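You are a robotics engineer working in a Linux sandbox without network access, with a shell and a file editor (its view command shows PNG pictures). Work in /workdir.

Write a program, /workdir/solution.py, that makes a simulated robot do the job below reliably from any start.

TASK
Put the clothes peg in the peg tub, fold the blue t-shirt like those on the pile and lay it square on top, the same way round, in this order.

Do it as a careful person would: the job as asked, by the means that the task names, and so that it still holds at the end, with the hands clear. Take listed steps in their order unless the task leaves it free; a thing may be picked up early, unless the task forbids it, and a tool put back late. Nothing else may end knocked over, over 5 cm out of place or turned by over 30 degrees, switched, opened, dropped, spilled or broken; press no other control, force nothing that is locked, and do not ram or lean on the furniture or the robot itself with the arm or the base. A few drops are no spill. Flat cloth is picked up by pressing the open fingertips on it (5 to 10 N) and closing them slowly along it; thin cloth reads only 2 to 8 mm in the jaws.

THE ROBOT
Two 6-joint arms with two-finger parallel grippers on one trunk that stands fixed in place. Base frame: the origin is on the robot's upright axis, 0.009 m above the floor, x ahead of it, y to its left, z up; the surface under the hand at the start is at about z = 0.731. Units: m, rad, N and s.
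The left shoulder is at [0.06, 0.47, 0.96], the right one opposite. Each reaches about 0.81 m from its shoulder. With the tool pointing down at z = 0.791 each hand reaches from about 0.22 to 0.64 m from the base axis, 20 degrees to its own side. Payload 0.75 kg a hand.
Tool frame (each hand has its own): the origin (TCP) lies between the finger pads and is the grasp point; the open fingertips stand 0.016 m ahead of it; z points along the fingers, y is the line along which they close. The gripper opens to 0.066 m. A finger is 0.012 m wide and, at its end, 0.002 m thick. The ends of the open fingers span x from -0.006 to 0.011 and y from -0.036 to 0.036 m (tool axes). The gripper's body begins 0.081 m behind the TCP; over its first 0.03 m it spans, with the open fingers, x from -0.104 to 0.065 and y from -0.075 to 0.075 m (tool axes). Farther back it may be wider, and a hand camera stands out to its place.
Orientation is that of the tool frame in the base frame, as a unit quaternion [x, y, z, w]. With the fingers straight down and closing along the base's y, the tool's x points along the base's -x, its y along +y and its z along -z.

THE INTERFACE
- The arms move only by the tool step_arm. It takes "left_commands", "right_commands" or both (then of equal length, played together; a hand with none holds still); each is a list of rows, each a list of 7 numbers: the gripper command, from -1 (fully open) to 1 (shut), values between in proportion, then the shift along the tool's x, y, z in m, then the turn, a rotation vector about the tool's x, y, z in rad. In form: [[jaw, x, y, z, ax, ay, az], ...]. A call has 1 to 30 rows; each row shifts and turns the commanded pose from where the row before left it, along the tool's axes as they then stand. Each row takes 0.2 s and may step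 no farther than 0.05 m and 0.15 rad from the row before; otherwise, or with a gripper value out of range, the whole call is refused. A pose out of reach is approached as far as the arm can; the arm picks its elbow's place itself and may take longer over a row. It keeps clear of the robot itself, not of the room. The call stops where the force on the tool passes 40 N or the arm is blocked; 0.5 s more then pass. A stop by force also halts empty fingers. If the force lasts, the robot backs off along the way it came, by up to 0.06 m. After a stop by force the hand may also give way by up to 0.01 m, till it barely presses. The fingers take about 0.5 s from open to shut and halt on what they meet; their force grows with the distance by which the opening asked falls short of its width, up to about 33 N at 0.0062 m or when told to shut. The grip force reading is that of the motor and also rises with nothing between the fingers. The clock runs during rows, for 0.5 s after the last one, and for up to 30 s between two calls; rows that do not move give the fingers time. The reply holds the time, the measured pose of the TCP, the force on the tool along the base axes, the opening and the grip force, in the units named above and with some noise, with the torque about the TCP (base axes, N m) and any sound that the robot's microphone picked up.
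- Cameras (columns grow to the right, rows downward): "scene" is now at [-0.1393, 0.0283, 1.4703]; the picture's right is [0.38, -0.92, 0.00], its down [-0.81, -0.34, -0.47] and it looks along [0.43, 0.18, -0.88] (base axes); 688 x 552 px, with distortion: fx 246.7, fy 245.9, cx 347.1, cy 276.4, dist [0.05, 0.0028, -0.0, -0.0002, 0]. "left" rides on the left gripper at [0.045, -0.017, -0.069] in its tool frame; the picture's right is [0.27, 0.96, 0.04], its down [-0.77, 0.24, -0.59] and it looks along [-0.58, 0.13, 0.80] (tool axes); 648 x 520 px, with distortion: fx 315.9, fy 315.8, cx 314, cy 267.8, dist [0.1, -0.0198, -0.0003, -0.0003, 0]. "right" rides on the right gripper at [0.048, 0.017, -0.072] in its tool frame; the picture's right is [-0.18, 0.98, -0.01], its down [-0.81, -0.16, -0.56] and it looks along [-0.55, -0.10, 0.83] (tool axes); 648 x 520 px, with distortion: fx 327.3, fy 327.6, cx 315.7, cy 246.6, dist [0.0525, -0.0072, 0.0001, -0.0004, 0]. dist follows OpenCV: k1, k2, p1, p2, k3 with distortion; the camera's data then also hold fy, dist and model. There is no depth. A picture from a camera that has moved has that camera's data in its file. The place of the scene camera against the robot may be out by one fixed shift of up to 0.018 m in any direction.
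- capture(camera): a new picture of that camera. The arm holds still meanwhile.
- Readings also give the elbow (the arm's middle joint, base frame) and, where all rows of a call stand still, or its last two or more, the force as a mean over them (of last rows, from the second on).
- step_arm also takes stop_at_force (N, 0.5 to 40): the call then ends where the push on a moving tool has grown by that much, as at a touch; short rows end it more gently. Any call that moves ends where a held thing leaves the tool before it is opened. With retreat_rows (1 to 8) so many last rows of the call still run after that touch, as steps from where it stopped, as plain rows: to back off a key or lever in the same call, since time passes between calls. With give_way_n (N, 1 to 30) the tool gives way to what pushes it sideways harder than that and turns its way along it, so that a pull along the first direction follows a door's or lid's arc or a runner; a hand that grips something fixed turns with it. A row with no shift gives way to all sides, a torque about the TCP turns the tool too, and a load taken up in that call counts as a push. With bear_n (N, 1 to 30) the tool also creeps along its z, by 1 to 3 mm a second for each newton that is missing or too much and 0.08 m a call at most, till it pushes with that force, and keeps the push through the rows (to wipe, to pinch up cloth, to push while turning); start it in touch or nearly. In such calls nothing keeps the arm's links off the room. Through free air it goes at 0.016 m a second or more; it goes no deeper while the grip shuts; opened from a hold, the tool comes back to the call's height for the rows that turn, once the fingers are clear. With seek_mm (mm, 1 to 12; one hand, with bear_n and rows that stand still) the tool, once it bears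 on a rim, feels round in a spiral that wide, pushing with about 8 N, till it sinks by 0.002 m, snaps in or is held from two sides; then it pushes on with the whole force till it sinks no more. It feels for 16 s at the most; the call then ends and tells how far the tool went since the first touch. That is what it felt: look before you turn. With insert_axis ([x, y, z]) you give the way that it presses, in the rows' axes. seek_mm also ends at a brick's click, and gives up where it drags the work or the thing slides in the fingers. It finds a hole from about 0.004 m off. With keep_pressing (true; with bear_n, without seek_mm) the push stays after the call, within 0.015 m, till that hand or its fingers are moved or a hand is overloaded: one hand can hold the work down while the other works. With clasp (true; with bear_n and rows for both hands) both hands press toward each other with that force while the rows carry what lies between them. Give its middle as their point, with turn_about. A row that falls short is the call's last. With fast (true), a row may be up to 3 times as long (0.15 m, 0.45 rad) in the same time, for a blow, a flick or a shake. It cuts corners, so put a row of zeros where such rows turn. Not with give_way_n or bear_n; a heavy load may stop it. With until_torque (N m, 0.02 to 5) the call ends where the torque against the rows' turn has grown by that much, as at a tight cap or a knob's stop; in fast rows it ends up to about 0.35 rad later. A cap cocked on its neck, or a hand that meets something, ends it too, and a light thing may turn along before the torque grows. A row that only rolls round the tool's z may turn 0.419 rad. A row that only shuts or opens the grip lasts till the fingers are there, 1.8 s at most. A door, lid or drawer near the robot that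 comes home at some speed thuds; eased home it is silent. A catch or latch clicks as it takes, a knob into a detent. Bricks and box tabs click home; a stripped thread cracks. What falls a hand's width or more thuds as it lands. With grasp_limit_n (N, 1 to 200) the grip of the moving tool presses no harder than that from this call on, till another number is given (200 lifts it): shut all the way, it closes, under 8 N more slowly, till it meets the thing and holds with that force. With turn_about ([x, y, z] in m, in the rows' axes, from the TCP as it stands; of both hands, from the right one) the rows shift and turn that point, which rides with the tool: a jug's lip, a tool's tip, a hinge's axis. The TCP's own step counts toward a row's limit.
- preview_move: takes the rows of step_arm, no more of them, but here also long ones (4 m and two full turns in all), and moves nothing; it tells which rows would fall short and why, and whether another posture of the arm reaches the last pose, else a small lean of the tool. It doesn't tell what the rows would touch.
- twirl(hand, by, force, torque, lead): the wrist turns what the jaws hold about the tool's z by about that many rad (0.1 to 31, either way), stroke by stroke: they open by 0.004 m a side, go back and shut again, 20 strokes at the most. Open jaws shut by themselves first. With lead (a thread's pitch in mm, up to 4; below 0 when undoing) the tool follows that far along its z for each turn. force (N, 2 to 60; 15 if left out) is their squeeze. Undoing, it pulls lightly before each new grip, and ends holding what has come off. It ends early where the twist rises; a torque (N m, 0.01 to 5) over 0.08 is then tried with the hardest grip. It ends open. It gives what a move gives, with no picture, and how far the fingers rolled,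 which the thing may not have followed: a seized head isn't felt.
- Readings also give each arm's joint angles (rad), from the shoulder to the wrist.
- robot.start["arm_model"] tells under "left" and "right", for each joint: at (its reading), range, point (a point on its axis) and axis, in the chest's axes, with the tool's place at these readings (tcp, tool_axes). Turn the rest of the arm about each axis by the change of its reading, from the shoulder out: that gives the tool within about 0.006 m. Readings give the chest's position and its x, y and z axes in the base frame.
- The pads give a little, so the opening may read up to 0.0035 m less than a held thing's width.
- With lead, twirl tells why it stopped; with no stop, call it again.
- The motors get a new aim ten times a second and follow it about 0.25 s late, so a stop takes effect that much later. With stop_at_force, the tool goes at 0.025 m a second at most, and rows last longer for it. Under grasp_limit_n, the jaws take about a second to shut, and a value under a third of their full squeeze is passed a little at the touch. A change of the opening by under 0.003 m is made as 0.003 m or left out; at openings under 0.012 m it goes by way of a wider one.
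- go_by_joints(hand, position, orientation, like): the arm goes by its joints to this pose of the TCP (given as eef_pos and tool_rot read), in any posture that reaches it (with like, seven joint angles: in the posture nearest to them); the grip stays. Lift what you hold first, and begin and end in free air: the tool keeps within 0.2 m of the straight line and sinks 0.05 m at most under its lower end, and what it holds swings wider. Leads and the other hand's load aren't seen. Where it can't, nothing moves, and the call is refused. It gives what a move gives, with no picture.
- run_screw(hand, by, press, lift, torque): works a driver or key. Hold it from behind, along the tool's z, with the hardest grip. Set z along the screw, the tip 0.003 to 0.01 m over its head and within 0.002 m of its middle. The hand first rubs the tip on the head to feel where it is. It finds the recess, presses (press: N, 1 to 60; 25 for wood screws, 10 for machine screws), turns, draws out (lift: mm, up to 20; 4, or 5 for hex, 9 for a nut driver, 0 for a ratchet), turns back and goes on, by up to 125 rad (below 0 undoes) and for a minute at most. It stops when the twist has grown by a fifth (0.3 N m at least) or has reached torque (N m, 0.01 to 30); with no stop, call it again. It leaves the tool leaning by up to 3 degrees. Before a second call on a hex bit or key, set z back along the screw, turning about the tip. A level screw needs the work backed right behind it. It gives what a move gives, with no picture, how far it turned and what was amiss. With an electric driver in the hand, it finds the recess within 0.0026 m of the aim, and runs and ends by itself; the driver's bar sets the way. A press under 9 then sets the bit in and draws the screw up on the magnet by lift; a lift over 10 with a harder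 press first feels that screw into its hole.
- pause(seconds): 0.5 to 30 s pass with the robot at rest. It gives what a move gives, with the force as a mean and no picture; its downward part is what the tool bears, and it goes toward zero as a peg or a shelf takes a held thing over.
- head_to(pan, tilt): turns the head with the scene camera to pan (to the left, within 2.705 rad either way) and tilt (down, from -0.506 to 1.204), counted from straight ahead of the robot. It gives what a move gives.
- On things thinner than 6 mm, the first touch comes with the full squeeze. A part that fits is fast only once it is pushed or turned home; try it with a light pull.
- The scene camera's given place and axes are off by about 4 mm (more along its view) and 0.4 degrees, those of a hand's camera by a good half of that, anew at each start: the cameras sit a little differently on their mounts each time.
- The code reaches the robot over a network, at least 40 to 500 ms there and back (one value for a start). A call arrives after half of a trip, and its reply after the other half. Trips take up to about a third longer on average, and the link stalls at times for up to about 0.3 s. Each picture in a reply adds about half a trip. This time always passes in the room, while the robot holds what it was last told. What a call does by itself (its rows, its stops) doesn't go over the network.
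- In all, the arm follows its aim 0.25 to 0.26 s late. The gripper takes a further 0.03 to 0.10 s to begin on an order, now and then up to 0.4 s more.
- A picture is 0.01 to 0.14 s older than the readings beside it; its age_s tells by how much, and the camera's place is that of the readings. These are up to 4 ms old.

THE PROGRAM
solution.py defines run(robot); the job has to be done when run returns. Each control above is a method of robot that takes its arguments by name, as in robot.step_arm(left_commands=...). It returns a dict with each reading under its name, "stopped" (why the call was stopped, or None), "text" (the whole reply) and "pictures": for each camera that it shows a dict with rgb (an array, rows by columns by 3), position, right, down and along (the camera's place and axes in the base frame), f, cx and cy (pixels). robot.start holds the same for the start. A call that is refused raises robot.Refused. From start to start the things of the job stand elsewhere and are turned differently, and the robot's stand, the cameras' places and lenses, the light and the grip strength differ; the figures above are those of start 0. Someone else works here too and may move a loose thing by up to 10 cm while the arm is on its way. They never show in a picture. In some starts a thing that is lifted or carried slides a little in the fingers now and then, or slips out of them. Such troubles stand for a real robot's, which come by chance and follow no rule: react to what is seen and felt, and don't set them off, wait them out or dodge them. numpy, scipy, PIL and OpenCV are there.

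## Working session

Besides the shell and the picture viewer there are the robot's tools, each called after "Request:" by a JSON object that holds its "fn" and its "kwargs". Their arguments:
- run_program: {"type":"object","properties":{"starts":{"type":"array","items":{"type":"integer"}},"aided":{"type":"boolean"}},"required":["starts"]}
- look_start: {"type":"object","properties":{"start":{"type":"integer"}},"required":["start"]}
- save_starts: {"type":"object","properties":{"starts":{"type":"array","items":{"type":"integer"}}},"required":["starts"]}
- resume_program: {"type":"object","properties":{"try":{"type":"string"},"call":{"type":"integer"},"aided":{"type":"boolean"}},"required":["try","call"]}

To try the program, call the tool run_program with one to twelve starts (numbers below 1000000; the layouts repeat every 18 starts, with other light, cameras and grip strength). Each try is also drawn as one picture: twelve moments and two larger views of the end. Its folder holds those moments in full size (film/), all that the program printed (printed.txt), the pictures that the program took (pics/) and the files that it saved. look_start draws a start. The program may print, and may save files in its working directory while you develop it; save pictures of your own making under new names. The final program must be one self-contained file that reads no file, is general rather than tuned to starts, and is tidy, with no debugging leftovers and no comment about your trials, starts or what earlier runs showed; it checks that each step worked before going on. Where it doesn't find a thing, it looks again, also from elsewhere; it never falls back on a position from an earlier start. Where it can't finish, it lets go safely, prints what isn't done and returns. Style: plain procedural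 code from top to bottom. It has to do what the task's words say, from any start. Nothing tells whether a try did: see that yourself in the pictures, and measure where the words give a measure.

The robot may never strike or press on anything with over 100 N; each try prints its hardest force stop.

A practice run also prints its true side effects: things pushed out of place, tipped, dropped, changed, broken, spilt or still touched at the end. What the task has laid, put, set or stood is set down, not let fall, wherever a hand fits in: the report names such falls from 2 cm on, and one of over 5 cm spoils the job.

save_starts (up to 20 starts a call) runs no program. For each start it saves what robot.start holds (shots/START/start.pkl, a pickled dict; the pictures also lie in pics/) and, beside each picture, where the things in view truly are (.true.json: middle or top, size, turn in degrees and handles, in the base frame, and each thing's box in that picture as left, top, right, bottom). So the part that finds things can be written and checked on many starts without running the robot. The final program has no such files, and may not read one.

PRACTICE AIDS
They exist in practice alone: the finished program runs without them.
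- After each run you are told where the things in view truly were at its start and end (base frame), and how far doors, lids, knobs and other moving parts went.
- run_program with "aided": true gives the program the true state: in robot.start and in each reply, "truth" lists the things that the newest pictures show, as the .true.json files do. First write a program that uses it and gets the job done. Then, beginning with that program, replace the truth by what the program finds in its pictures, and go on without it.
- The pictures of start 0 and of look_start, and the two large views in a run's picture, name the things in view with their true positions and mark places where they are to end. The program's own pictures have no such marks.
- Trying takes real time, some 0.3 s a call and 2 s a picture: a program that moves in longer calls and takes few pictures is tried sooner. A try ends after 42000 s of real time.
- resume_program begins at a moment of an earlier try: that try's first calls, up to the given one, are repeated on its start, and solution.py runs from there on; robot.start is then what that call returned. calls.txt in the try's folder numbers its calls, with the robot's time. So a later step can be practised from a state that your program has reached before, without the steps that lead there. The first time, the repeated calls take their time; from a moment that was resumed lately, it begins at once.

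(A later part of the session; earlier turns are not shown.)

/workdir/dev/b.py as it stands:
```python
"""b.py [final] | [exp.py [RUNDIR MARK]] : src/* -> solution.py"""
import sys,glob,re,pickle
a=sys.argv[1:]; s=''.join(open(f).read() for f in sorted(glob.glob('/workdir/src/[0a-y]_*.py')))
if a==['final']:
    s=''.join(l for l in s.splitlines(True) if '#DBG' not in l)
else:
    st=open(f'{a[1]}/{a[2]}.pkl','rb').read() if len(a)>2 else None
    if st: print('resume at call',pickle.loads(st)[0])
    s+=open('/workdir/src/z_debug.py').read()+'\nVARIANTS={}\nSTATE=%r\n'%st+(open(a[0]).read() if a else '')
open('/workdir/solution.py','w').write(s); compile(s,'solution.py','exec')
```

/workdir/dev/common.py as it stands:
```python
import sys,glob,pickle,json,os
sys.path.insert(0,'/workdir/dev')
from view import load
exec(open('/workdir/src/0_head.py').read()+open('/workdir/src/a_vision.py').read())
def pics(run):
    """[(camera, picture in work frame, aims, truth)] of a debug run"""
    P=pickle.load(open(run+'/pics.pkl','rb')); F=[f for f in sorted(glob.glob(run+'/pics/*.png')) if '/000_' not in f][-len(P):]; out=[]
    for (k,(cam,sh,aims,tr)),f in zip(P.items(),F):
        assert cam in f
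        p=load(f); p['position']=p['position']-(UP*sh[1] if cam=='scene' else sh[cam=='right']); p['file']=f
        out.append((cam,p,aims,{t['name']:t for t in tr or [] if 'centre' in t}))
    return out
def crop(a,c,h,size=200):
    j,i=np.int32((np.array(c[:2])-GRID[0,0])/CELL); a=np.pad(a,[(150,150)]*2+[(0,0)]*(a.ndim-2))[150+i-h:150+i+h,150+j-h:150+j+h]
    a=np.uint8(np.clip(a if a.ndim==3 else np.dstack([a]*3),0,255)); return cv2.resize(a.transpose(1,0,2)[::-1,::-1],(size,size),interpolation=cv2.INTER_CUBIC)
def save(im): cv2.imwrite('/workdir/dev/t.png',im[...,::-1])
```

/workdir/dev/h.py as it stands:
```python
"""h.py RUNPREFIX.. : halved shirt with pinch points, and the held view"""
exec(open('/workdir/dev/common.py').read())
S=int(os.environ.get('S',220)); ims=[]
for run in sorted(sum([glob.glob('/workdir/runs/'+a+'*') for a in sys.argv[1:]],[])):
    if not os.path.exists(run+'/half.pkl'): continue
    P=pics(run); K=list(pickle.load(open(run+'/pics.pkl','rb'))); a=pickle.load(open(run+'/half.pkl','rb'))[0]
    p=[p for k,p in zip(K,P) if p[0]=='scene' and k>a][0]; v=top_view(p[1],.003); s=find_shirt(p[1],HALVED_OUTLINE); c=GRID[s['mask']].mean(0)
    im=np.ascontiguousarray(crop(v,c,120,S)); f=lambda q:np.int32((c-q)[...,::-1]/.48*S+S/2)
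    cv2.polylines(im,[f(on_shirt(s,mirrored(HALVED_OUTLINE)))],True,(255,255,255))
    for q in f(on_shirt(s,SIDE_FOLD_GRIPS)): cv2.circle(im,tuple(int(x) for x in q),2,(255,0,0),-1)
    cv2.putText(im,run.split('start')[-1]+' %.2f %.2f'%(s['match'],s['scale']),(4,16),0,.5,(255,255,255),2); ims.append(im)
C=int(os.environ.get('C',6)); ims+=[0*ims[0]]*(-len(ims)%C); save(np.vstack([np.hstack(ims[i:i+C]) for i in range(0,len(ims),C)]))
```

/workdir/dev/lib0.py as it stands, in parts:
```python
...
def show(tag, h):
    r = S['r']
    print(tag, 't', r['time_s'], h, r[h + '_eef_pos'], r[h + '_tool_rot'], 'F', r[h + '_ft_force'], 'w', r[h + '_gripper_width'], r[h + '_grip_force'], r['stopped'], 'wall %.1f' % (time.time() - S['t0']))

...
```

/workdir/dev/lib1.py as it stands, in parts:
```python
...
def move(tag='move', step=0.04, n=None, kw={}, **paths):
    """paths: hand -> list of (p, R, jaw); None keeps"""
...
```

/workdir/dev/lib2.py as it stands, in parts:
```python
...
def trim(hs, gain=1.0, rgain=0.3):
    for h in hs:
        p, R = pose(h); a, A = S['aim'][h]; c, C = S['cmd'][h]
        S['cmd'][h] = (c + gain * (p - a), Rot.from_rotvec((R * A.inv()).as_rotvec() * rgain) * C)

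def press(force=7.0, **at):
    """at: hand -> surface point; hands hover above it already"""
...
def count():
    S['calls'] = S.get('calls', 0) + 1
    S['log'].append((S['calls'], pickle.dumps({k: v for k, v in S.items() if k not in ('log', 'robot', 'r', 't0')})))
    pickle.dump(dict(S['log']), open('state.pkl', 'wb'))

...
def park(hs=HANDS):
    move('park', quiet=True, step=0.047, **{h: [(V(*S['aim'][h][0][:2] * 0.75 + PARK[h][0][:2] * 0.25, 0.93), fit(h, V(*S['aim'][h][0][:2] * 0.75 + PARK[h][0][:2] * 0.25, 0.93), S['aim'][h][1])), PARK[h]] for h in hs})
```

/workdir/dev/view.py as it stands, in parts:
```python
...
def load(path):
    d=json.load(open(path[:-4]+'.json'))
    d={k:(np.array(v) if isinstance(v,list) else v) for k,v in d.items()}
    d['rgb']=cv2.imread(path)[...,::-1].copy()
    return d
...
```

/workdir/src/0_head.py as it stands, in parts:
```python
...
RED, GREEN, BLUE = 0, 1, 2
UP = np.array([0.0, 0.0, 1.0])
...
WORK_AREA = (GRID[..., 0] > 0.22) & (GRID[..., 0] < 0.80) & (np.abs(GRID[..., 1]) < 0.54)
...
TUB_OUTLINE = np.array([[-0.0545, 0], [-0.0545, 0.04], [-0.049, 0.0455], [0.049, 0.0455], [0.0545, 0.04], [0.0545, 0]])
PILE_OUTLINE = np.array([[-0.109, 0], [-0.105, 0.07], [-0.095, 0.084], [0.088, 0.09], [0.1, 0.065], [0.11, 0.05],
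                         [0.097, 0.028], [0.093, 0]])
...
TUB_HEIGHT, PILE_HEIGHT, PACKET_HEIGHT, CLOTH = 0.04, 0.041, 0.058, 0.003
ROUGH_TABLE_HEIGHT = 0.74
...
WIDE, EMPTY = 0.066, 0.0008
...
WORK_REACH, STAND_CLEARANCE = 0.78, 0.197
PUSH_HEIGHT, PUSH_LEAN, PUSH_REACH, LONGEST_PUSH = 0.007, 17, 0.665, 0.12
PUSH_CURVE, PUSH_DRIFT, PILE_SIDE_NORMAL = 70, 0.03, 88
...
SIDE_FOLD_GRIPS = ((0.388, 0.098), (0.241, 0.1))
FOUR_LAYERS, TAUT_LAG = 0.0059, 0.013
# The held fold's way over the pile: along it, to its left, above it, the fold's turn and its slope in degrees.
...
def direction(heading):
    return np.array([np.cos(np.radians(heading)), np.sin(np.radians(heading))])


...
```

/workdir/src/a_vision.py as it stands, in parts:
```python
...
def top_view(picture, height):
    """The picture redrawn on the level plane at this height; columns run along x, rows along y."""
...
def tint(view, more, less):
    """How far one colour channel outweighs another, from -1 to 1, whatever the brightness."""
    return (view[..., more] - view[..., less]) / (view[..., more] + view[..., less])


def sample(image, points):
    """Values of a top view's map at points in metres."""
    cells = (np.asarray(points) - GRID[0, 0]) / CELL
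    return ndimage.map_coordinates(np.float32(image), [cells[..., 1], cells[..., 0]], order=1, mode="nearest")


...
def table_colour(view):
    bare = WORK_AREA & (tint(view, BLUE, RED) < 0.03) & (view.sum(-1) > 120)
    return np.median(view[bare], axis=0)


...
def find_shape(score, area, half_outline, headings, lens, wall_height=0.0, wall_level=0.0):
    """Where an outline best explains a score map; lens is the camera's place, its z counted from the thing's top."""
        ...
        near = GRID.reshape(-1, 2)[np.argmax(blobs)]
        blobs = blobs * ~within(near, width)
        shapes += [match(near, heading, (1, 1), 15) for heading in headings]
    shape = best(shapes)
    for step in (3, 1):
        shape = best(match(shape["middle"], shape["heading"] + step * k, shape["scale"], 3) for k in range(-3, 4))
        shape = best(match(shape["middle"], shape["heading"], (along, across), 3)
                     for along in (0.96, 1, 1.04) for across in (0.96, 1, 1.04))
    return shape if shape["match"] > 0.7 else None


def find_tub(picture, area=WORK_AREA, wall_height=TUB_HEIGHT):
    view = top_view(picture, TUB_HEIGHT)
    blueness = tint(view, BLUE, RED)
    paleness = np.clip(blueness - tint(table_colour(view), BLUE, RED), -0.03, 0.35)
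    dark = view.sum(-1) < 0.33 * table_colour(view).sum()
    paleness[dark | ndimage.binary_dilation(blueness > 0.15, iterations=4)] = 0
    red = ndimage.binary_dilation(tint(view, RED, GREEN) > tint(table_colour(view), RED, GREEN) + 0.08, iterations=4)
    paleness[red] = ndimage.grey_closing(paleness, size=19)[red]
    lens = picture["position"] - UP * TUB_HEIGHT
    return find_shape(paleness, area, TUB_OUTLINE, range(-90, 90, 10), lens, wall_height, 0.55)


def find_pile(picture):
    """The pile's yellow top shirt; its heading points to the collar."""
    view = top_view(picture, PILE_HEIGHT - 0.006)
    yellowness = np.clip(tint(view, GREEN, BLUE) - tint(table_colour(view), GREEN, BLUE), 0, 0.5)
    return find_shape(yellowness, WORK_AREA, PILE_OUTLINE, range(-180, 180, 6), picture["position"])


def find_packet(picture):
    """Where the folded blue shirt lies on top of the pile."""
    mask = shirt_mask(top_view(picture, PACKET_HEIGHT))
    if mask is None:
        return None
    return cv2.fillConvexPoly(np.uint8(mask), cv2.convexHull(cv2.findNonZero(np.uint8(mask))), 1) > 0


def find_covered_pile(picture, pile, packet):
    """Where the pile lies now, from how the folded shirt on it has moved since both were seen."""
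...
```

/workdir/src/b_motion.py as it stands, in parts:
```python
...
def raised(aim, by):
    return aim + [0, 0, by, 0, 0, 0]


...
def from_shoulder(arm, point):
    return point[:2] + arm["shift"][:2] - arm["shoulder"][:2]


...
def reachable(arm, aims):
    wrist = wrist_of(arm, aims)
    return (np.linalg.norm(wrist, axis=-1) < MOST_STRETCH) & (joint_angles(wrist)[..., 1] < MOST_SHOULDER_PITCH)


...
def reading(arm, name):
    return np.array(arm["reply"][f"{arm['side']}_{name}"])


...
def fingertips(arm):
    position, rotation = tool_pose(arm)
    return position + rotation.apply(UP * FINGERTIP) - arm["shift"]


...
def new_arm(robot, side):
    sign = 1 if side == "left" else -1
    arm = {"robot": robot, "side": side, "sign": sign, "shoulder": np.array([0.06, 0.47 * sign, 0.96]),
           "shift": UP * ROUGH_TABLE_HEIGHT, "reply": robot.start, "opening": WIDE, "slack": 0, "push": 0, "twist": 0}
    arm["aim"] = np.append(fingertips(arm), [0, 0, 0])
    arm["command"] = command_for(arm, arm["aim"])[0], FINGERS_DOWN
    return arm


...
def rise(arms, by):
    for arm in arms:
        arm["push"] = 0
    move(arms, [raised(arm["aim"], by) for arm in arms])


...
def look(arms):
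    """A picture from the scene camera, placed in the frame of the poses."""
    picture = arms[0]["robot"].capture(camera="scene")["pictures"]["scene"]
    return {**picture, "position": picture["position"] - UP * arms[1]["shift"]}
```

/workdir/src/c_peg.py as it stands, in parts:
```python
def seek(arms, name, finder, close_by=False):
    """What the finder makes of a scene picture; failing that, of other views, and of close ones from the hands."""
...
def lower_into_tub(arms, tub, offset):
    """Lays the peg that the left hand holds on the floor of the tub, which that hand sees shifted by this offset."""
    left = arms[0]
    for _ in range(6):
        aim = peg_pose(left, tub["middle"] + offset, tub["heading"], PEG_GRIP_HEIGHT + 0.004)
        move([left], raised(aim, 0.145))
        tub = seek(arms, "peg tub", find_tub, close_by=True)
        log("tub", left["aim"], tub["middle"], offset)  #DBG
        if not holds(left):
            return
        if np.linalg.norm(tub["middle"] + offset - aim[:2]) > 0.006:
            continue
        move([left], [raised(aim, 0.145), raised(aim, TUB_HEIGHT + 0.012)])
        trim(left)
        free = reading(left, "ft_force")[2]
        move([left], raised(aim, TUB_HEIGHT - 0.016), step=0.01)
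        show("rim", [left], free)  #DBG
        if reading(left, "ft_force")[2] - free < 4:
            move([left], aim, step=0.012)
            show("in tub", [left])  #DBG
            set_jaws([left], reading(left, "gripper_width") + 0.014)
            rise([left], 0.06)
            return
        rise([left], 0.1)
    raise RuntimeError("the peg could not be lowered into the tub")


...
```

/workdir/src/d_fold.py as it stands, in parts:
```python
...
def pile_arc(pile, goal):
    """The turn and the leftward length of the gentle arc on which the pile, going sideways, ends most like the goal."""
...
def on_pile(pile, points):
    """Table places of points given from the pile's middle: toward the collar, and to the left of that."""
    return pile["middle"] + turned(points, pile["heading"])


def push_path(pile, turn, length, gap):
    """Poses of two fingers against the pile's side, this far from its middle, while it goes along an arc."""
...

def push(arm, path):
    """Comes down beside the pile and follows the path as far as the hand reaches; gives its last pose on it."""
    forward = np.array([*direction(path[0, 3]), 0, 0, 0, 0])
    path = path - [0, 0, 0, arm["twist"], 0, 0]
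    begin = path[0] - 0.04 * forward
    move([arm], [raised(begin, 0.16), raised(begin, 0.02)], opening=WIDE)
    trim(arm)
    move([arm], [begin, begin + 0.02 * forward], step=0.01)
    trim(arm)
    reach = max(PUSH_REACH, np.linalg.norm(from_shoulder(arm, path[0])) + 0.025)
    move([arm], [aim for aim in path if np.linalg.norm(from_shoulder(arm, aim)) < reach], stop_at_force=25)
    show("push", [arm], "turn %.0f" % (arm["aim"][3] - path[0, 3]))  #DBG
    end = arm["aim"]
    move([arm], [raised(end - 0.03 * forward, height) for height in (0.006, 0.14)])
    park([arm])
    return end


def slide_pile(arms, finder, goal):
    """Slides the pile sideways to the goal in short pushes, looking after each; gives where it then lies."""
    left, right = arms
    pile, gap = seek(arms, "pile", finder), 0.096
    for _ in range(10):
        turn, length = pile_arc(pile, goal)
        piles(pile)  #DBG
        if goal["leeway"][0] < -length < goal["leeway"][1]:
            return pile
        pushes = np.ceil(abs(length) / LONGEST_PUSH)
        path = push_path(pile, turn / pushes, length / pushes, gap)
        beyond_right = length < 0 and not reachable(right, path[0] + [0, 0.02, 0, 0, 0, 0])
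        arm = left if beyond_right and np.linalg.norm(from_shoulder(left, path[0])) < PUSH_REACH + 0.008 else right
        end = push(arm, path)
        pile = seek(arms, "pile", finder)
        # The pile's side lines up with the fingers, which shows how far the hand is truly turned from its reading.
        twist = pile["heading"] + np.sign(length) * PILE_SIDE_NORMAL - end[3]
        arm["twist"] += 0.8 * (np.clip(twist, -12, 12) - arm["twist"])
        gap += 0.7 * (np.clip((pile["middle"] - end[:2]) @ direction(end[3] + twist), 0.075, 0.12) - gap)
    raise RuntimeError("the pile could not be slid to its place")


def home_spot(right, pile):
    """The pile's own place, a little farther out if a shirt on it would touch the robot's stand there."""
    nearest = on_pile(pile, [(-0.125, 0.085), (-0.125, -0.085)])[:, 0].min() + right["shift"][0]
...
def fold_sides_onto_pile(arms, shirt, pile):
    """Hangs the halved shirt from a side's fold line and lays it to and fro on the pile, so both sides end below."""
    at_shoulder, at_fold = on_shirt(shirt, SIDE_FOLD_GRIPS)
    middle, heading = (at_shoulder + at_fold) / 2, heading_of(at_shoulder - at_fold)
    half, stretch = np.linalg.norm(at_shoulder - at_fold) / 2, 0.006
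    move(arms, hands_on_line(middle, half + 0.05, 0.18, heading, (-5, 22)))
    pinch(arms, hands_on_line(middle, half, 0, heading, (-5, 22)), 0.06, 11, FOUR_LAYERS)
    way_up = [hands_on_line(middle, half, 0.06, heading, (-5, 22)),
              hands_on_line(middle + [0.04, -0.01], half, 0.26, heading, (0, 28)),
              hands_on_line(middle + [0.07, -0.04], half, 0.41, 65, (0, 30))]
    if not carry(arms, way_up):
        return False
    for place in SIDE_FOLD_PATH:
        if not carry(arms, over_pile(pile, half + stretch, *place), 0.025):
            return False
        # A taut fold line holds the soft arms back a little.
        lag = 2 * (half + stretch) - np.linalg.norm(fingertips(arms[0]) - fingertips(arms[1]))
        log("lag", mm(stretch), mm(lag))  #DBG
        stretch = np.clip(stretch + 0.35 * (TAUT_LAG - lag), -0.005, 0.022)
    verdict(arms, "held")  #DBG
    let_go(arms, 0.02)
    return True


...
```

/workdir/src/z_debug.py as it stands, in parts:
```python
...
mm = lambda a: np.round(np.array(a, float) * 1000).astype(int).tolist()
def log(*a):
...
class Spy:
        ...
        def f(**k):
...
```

View /workdir/dev/t.png

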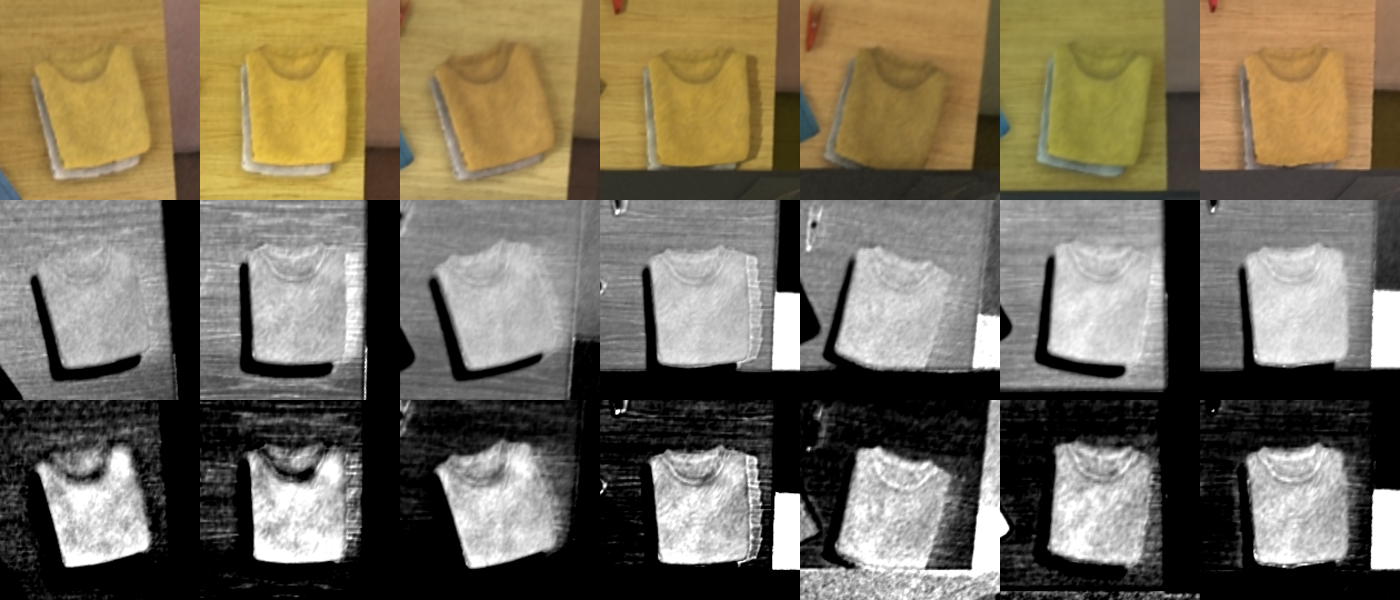

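```bash
cd /workdir; cat > /tmp/sub.py <<'E'
def sub(f,a,b,n=1):
    s=open('/workdir/src/'+f).read(); assert s.count(a)>=1,(f,a); open('/workdir/src/'+f,'w').write(s.replace(a,b) if n==0 else s.replace(a,b,n))
def fn(f,name,new):
    s=open('/workdir/src/'+f).read(); i=s.index('def '+name+'('); j=s.find('\n\n\n',i); j=len(s.rstrip('\n')) if j<0 else j
    open('/workdir/src/'+f,'w').write(s[:i]+new.strip('\n')+s[j:])
E
cp /tmp/sub.py dev/sub.py; python3 - <<'E'
exec(open('/workdir/dev/sub.py').read())
fn('a_vision.py','find_pile','''
def find_pile(picture):
    """The pile's yellow top shirt, heading away to its collar; on a yellowish table its brightness has to help."""
    view = top_view(picture, PILE_HEIGHT - 0.006)
    yellowness = tint(view, GREEN, BLUE) - tint(table_colour(view), GREEN, BLUE)
    brightness = np.log(view.sum(-1) / table_colour(view).sum())
    piles = []
    for share in (0, 0.12, 0.3):
        score = np.clip(yellowness + share * brightness, 0, 0.5)
        pile = find_shape(score, WORK_AREA, PILE_OUTLINE, range(-180, 180, 6), picture["position"])
        if pile is not None and abs(pile["heading"]) < 60:
            piles.append(pile)
            if pile["match"] > 0.9:
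                break
    return max(piles, key=lambda pile: pile["match"], default=None)
''')
sub('c_peg.py','''        tub = seek(arms, "peg tub", find_tub, close_by=True)
        log("tub"''','''        tub = find_tub(look(arms)) or tub
        log("tub"''')
fn('d_fold.py','push','''
def push(arm, path):
    """Feels for the table beside the pile and follows the path just above it, as far as the hand reaches."""
    forward = np.array([*direction(path[0, 3]), 0, 0, 0, 0])
    path = path - [0, 0, 0, arm["twist"], 0, 0]
    begin = path[0] - 0.032 * forward
    move([arm], [raised(begin, 0.16), raised(begin, 0.02)], opening=WIDE)
    press([arm], 5)
    path += [0, 0, np.clip(fingertips(arm)[2] - 0.002, -0.008, 0.008), 0, *(arm["aim"] - begin)[4:]]
    rise([arm], 0.03)
    trim(arm)
    move([arm], [path[0] - 0.032 * forward, path[0] - 0.018 * forward], step=0.01, stop_at_force=25)
    trim(arm)
    reach = max(PUSH_REACH, np.linalg.norm(from_shoulder(arm, path[0])) + 0.025)
    move([arm], [aim for aim in path if np.linalg.norm(from_shoulder(arm, aim)) < reach], stop_at_force=25)
    show("push", [arm], "floor", mm(path[0, 2] - PUSH_HEIGHT), "turn %.0f" % (arm["aim"][3] - path[0, 3]))  #DBG
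    end = arm["aim"]
    move([arm], [raised(end - 0.03 * forward, height) for height in (0.006, 0.14)])
    park([arm])
    return end
''')
sub('0_head.py','PUSH_REACH, LONGEST_PUSH = 0.007','PUSH_REACH, LONGEST_PUSH = 0.008')
E
cat > /tmp/s5.py <<'E'
exec(open('/workdir/dev/common.py').read())
import time
for d,n,p,t,tc,pc in pickle.load(open('/tmp/piles.pkl','rb')):
    t0=time.process_time(); f=find_pile(p); print(n,f and '%.2f %s %d'%(f['match'],np.int32((f['middle']-t['centre'][:2])*1000),f['heading']-t['yaw']-90),'%.1fs'%(time.process_time()-t0),end=' | ')
print()
# table edge right of the pile
for run in sorted(glob.glob('/workdir/runs/02[89]*')+glob.glob('/workdir/runs/030*')):
    c,p,_,T=pics(run)[0]; t=T['folded yellow t-shirt']; p['position']=p['position']+UP*(.74-t['foot_top_z'][1]+.043); f=find_pile(p); v=top_view(p,0)
    q=on_pile(f,[(.033,-.128),(-.033,-.128)]); ys=np.arange(q[:,1].min()-.003,-.69,-.002); g=sample(v[...,1],np.c_[0*ys+f['middle'][0]+.2,ys]); print(int(run[-3:])%18,int((q[:,1].min()-ys[np.argmax(abs(np.diff(g)))])*1000),end=', ')
E
python3 /tmp/s5.py
```

```text
223 0.84 [-12   4] -1 3.4s | 352 0.74 [-13   2] 0 3.4s | 245 0.84 [-5 -5] 0 3.4s | 332 0.86 [-13  -4] 0 3.4s | 284 0.84 [-18  10] 2 3.4s | 236 0.82 [-8 -4] -1 3.4s | 206 0.92 [-9  1] 0 1.2s | 198 0.89 [-6  7] 0 3.4s | 281 0.92 [-7 -3] 0 1.2s | 317 0.90 [ 3 -3] 1 1.1s | 266 0.92 [-5  0] 2 1.2s | 189 0.96 [-6 -5] 1 1.2s | 301 0.91 [-7  1] 0 2.3s | 355 0.95 [-13   0] 0 1.2s | 322 0.96 [-16   5] 0 1.2s | 186 0.95 [-14  -4] 0 1.1s | 311 0.94 [ 9 -7] 1 1.2s | 194 0.95 [-8 -1] 2 1.1s | 248 0.94 [-3  0] 2 1.1s | 333 0.97 [-14   2] 1 1.1s | 258 0.96 [-4  7] 0 1.2s | 306 0.96 [-10   3] 0 1.1s | 219 0.97 [-9  0] 0 1.1s | Traceback (most recent call last):
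  File "/tmp/s5.py", line 9, in <module>
    q=on_pile(f,[(.033,-.128),(-.033,-.128)]); ys=np.arange(q[:,1].min()-.003,-.69,-.002); g=sample(v[...,1],np.c_[0*ys+f['middle'][0]+.2,ys]); print(int(run[-3:])%18,int((q[:,1].min()-ys[np.argmax(abs(np.diff(g)))])*1000),end=', ')
      ^^^^^^^
NameError: name 'on_pile' is not defined. Did you mean: 'find_pile'?
```

```bash
cd /workdir; python3 - <<'E'
exec(open('/workdir/dev/sub.py').read())
fn('a_vision.py','find_pile','''
def find_pile(picture):
    """The pile's yellow top shirt, heading away to its collar; on a yellowish table its brightness has to help."""
    view = top_view(picture, PILE_HEIGHT - 0.006)
    yellowness = tint(view, GREEN, BLUE) - tint(table_colour(view), GREEN, BLUE)
    brightness = np.log(view / table_colour(view))[..., RED]
    best, to_beat = None, 0.65
    for share in (0, 0.12, 0.3):
        score = np.clip(yellowness + share * brightness, 0, 0.5)
        pile = find_shape(score, WORK_AREA, PILE_OUTLINE, range(-180, 180, 6), picture["position"])
        if pile["match"] > to_beat and abs(pile["heading"]) < 60:
            best, to_beat = pile, pile["match"]
        if to_beat > 0.9:
            break
    return best
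''')
sub('a_vision.py','return shape if shape["match"] > 0.7 else None','return shape')
sub('a_vision.py','''    return find_shape(paleness, area, TUB_OUTLINE, range(-90, 90, 10), lens, wall_height, 0.55)''','''    tub = find_shape(paleness, area, TUB_OUTLINE, range(-90, 90, 10), lens, wall_height, 0.55)
    return tub if tub["match"] > 0.72 else None''')
E
sed -i 's/q=on_pile(f,\[(.033,-.128),(-.033,-.128)\])/q=f["middle"]+turned([(.033,-.128),(-.033,-.128)],f["heading"])/' /tmp/s5.py; python3 /tmp/s5.py
```

```text
223 0.83 [-10   4] 0 3.4s | 352 0.75 [-9  2] 1 3.3s | 245 0.84 [-5 -5] 0 3.3s | 332 0.86 [-13  -4] 0 3.3s | 284 0.84 [-18  10] 2 3.4s | 236 0.82 [ -4 -10] 0 3.3s | 206 0.92 [-9  1] 0 1.2s | 198 0.89 [-6  7] 0 3.4s | 281 0.92 [-7 -3] 0 1.2s | 317 0.90 [ 3 -3] 1 1.1s | 266 0.92 [-5  0] 2 1.1s | 189 0.96 [-6 -5] 1 1.2s | 301 0.91 [-7  1] 0 2.2s | 355 0.95 [-13   0] 0 1.1s | 322 0.96 [-16   5] 0 1.1s | 186 0.95 [-14  -4] 0 1.1s | 311 0.94 [ 9 -7] 1 1.2s | 194 0.95 [-8 -1] 2 1.1s | 248 0.94 [-3  0] 2 1.2s | 333 0.97 [-14   2] 1 1.2s | 258 0.96 [-4  7] 0 1.1s | 306 0.96 [-10   3] 0 1.1s | 219 0.97 [-9  0] 0 1.2s | 
0 3, 1 5, 3 7, 4 49, 5 47, 6 45, 7 13, 10 17, 11 47, 15 40, 16 37, 17 33, 0 3, 1 7, 2 3, 4 49, 5 41, 6 49, 8 31, 9 43, 10 17, 14 71, 15 39, 17 107, 17 27, 0 7, 1 3, 3 7, 5 45, 7 9, 8 29, 10 17, 11 45, 12 25, 13 31, 14 67, 
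```

```bash
cd /workdir; python3 - <<'E'
exec(open('/workdir/dev/sub.py').read())
fn('d_fold.py','push','''
def push(arm, path, over_table):
    """Comes down beside the pile and follows the path as far as the hand reaches; gives its last pose on it."""
    forward = np.array([*direction(path[0, 3]), 0, 0, 0, 0])
    path = path - [0, 0, 0, arm["twist"], 0, 0]
    begin = path[0] - 0.036 * forward
    move([arm], [raised(begin, 0.16), raised(begin, 0.02)], opening=WIDE)
    if over_table:
        press([arm], 5)
        arm["floor"] = np.clip(fingertips(arm)[2] - 0.002, -0.008, 0.008)
        path[:, 4:] += (arm["aim"] - begin)[4:]
        rise([arm], 0.03)
    path = raised(path, arm["floor"])
    reach = max(PUSH_REACH, np.linalg.norm(from_shoulder(arm, path[0])) + 0.025)
    way_in = [path[0] - 0.036 * forward, path[0] - 0.02 * forward]
    for way in (way_in, [aim for aim in path if np.linalg.norm(from_shoulder(arm, aim)) < reach]):
        trim(arm)
        if not move([arm], way, step=0.015, stop_at_force=25):
            arm["floor"] += 0.003
            break
    show("push", [arm], "floor", mm(path[0, 2] - PUSH_HEIGHT), "turn %.0f" % (arm["aim"][3] - path[0, 3]))  #DBG
    end = arm["aim"]
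    move([arm], [raised(end - 0.03 * forward, height) for height in (0.006, 0.14)])
    park([arm])
    return end
''')
fn('d_fold.py','slide_pile','''
def slide_pile(arms, finder, goal):
    """Slides the pile sideways to the goal in short pushes, looking after each; gives where it then lies."""
    left, right = arms
    pile, gap = seek(arms, "pile", finder), 0.096
    clear_of_edge = pile["middle"][1] + 0.04
    for _ in range(10):
        turn, length = pile_arc(pile, goal)
        piles(pile)  #DBG
        if goal["leeway"][0] < -length < goal["leeway"][1]:
            return pile
        pushes = np.ceil(abs(length) / LONGEST_PUSH)
        path = push_path(pile, turn / pushes, length / pushes, gap)
        beyond_right = length < 0 and not reachable(right, path[0] + [0, 0.02, 0, 0, 0, 0])
        arm = left if beyond_right and np.linalg.norm(from_shoulder(left, path[0])) < PUSH_REACH + 0.008 else right
        end = push(arm, path, length < 0 or pile["middle"][1] > clear_of_edge)
        before, pile = pile, seek(arms, "pile", finder)
        if np.linalg.norm(pile["middle"] - before["middle"]) > 0.03:
            # The pile's side lines up with the fingers, which shows how far the hand is turned from its reading.
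            twist = pile["heading"] + np.sign(length) * PILE_SIDE_NORMAL - end[3]
            arm["twist"] += 0.8 * (np.clip(twist, -12, 12) - arm["twist"])
            gap += 0.7 * (np.clip((pile["middle"] - end[:2]) @ direction(end[3] + twist), 0.075, 0.12) - gap)
    raise RuntimeError("the pile could not be slid to its place")
''')
sub('b_motion.py','''"shift": UP * ROUGH_TABLE_HEIGHT, "reply": robot.start, "opening": WIDE, "slack": 0, "push": 0, "twist": 0}''','''"reply": robot.start, "opening": WIDE, "slack": 0, "push": 0,
           "shift": UP * ROUGH_TABLE_HEIGHT, "floor": 0.001, "twist": 0}''')
E
echo "SIDE=False" > /tmp/x.py;  cat /tmp/e.py /tmp/x.py > /tmp/y.py; python3 dev/b.py /tmp/y.py; python3 dev/dry.py runs/019_start121 | cut -c1-150 | tail -3; python3 dev/h.py 030; for r in runs/029_start3{39,26,33} runs/030_start3{42,43,45,49,54} runs/028_start3{06,07,10,11}; do echo $r; sed -n '/^halved/,/carry/p' $r/log.txt | grep " r \[" | cut -c5-130; done
```

```text
FAILED the pile could not be slid to its place
end wall 18

runs/029_start339
press  t188 r [306, 43, 7] e [0, 1, -1] ln22 Fz 9.3 mx-0.17 w 60.0 14/0.9 13/0.6 9/0.4
close  t194 r [307, 44, 7] e [1, 2, -1] ln22 Fz 6.3 mx0.00 w 6.1
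raise  t195 r [309, 47, 31] e [2, 5, 1] ln22 Fz -1.1 mx0.03 w 4.8
runs/029_start326
press  t189 r [306, 35, 6] e [-4, 0, -2] ln22 Fz 15.3 mx-0.18 w 60.1 14/0.3
close  t194 r [309, 38, 6] e [-1, 2, -2] ln22 Fz 11.2 mx-0.02 w 7.1
raise  t196 r [309, 34, 21] e [-1, -1, -9] ln22 Fz -1.8 mx0.02 w 6.7
runs/029_start333
press  t181 r [309, 90, 7] e [0, 0, -1] ln22 Fz 11.5 mx0.11 w 59.6 13/-0.9 11/-0.4
close  t187 r [309, 90, 8] e [0, 0, 0] ln22 Fz 10.1 mx-0.03 w 6.8
raise  t188 r [308, 89, 22] e [-1, -2, -8] ln22 Fz -2.1 mx0.03 w 6.8
runs/030_start342
press  t166 r [305, 42, 6] e [0, -3, -2] ln22 Fz 11.1 mx-0.11 w 59.8 10/-0.7 10/0.3
close  t172 r [305, 43, 6] e [-1, -1, -2] ln22 Fz 7.6 mx-0.01 w 7.7
raise  t173 r [305, 43, 23] e [-1, -1, -7] ln22 Fz -2.0 mx-0.00 w 7.5
runs/030_start343
press  t191 r [305, 61, 8] e [1, 1, 1] ln22 Fz 11.2 mx0.03 w 60.0 14/1.0 11/0.8 10/0.6 9/-0.2 11/-0.2
close  t197 r [307, 63, 8] e [4, 3, 1] ln22 Fz 8.7 mx-0.02 w 6.8
raise  t198 r [307, 64, 28] e [3, 4, 0] ln22 Fz -0.8 mx-0.02 w 6.7
runs/030_start345
press  t188 r [308, 27, 6] e [-1, -2, -1] ln22 Fz 10.4 mx-0.10 w 59.9 10/-0.5 9/0.9 6/-0.1 9/0.4
close  t190 r [309, 28, 6] e [0, -1, 0] ln22 Fz 9.6 mx0.01 w 6.4
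raise  t192 r [309, 30, 27] e [0, 0, -1] ln22 Fz -1.1 mx-0.04 w 6.4
runs/030_start349
press  t175 r [302, 96, 3] e [-2, 0, -2] ln22 Fz 9.6 mx-0.01 w 59.8 10/-0.5 10/0.6 4/-0.0 9/0.0
close  t180 r [302, 98, 3] e [-2, 2, -2] ln22 Fz 6.8 mx-0.02 w 6.7
raise  t182 r [302, 98, 23] e [-1, 2, -4] ln22 Fz -2.0 mx-0.04 w 6.4
runs/030_start354
press  t191 r [303, 51, 4] e [-3, -4, -4] ln22 Fz 10.8 mx-0.03 w 59.7 11/0.1
close  t197 r [304, 52, 4] e [-2, -2, -4] ln22 Fz 8.9 mx-0.02 w 7.0
raise  t199 r [303, 54, 23] e [-3, 0, -7] ln22 Fz -1.3 mx0.04 w 7.0
runs/028_start306
press  t186 r [305, 61, 6] e [-1, -2, -2] ln22 Fz 14.2 mx0.17 w 59.4 12/-0.3
close  t192 r [307, 63, 6] e [0, 0, -2] ln22 Fz 11.0 mx-0.01 w 6.1
raise  t194 r [306, 62, 22] e [-1, -1, -8] ln22 Fz -1.4 mx0.04 w 6.1
runs/028_start307
press  t186 r [294, 49, 7] e [-1, 0, -1] ln22 Fz 11.2 mx0.04 w 60.2 16/0.9 13/0.9 10/0.6 11/-0.1
close  t192 r [299, 51, 8] e [3, 2, 0] ln22 Fz 7.1 mx-0.01 w 6.1
raise  t193 r [298, 50, 25] e [2, 1, -5] ln22 Fz -1.6 mx-0.02 w 5.4
runs/028_start310
press  t210 r [302, 61, 8] e [0, 3, 2] ln22 Fz 9.4 mx-0.11 w 59.9 15/0.9 10/0.7 9/0.3 9/0.3
close  t216 r [303, 62, 9] e [1, 4, 2] ln22 Fz 8.4 mx0.03 w 6.2
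raise  t217 r [303, 62, 27] e [1, 4, -1] ln22 Fz -2.2 mx-0.02 w 6.2
runs/028_start311
press  t237 r [314, 46, 5] e [-3, 1, -3] ln22 Fz 9.1 mx-0.13 w 60.1 13/1.0 9/0.8 9/0.4
close  t243 r [318, 46, 5] e [1, 1, -3] ln22 Fz 6.6 mx0.02 w 6.3
raise  t245 r [320, 48, 30] e [3, 3, 0] ln22 Fz -1.1 mx0.02 w 6.3
```

View /workdir/dev/t.png

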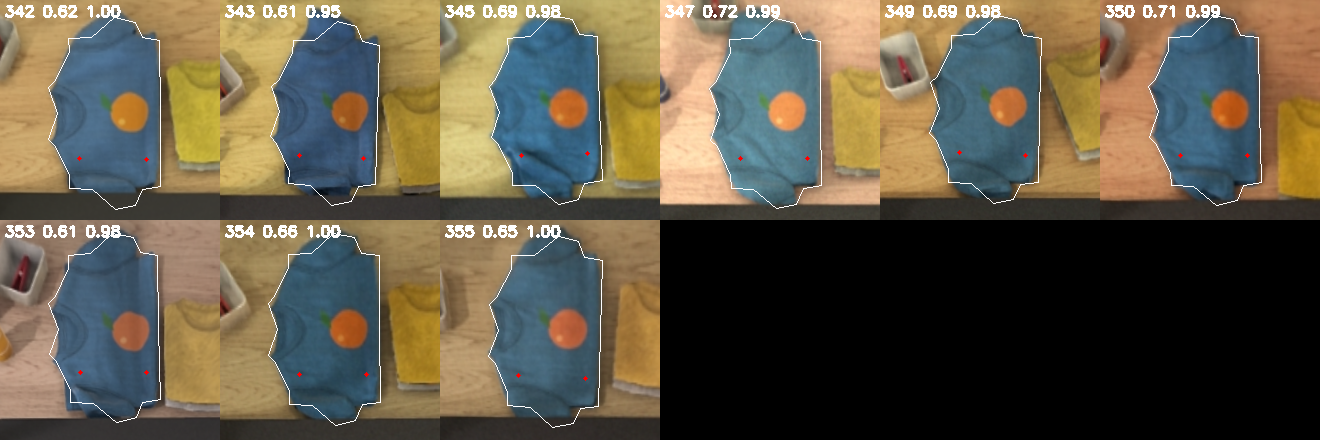

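```bash
cd /workdir; python3 - <<'E'
exec(open('/workdir/dev/sub.py').read())
sub('0_head.py','FOUR_LAYERS, TAUT_LAG = 0.0059, 0.013','SIDE_FOLD_FORCE, FOUR_LAYERS, TAUT_LAG = 11, 0.0059, 0.013')
sub('d_fold.py','0.06, 11, FOUR_LAYERS','0.06, SIDE_FOLD_FORCE, FOUR_LAYERS')
E
cat > /tmp/x.py <<'E'
SIDE=False
VARIANTS={s:dict(U=[f,g],SIDE_FOLD_FORCE=12.5+1.5*f,SIDE_FOLD_GRIPS=((0.388,0.095-.003*g),(0.241,0.097-.003*g))) for s,(f,g) in zip([341,352,356,357,358,362,363,364,365,366,369,370],[(1,1),(1,-1),(-1,1)]*4)}
E
python3 dev/b.py /tmp/x.py
```

```text
(no output)
```

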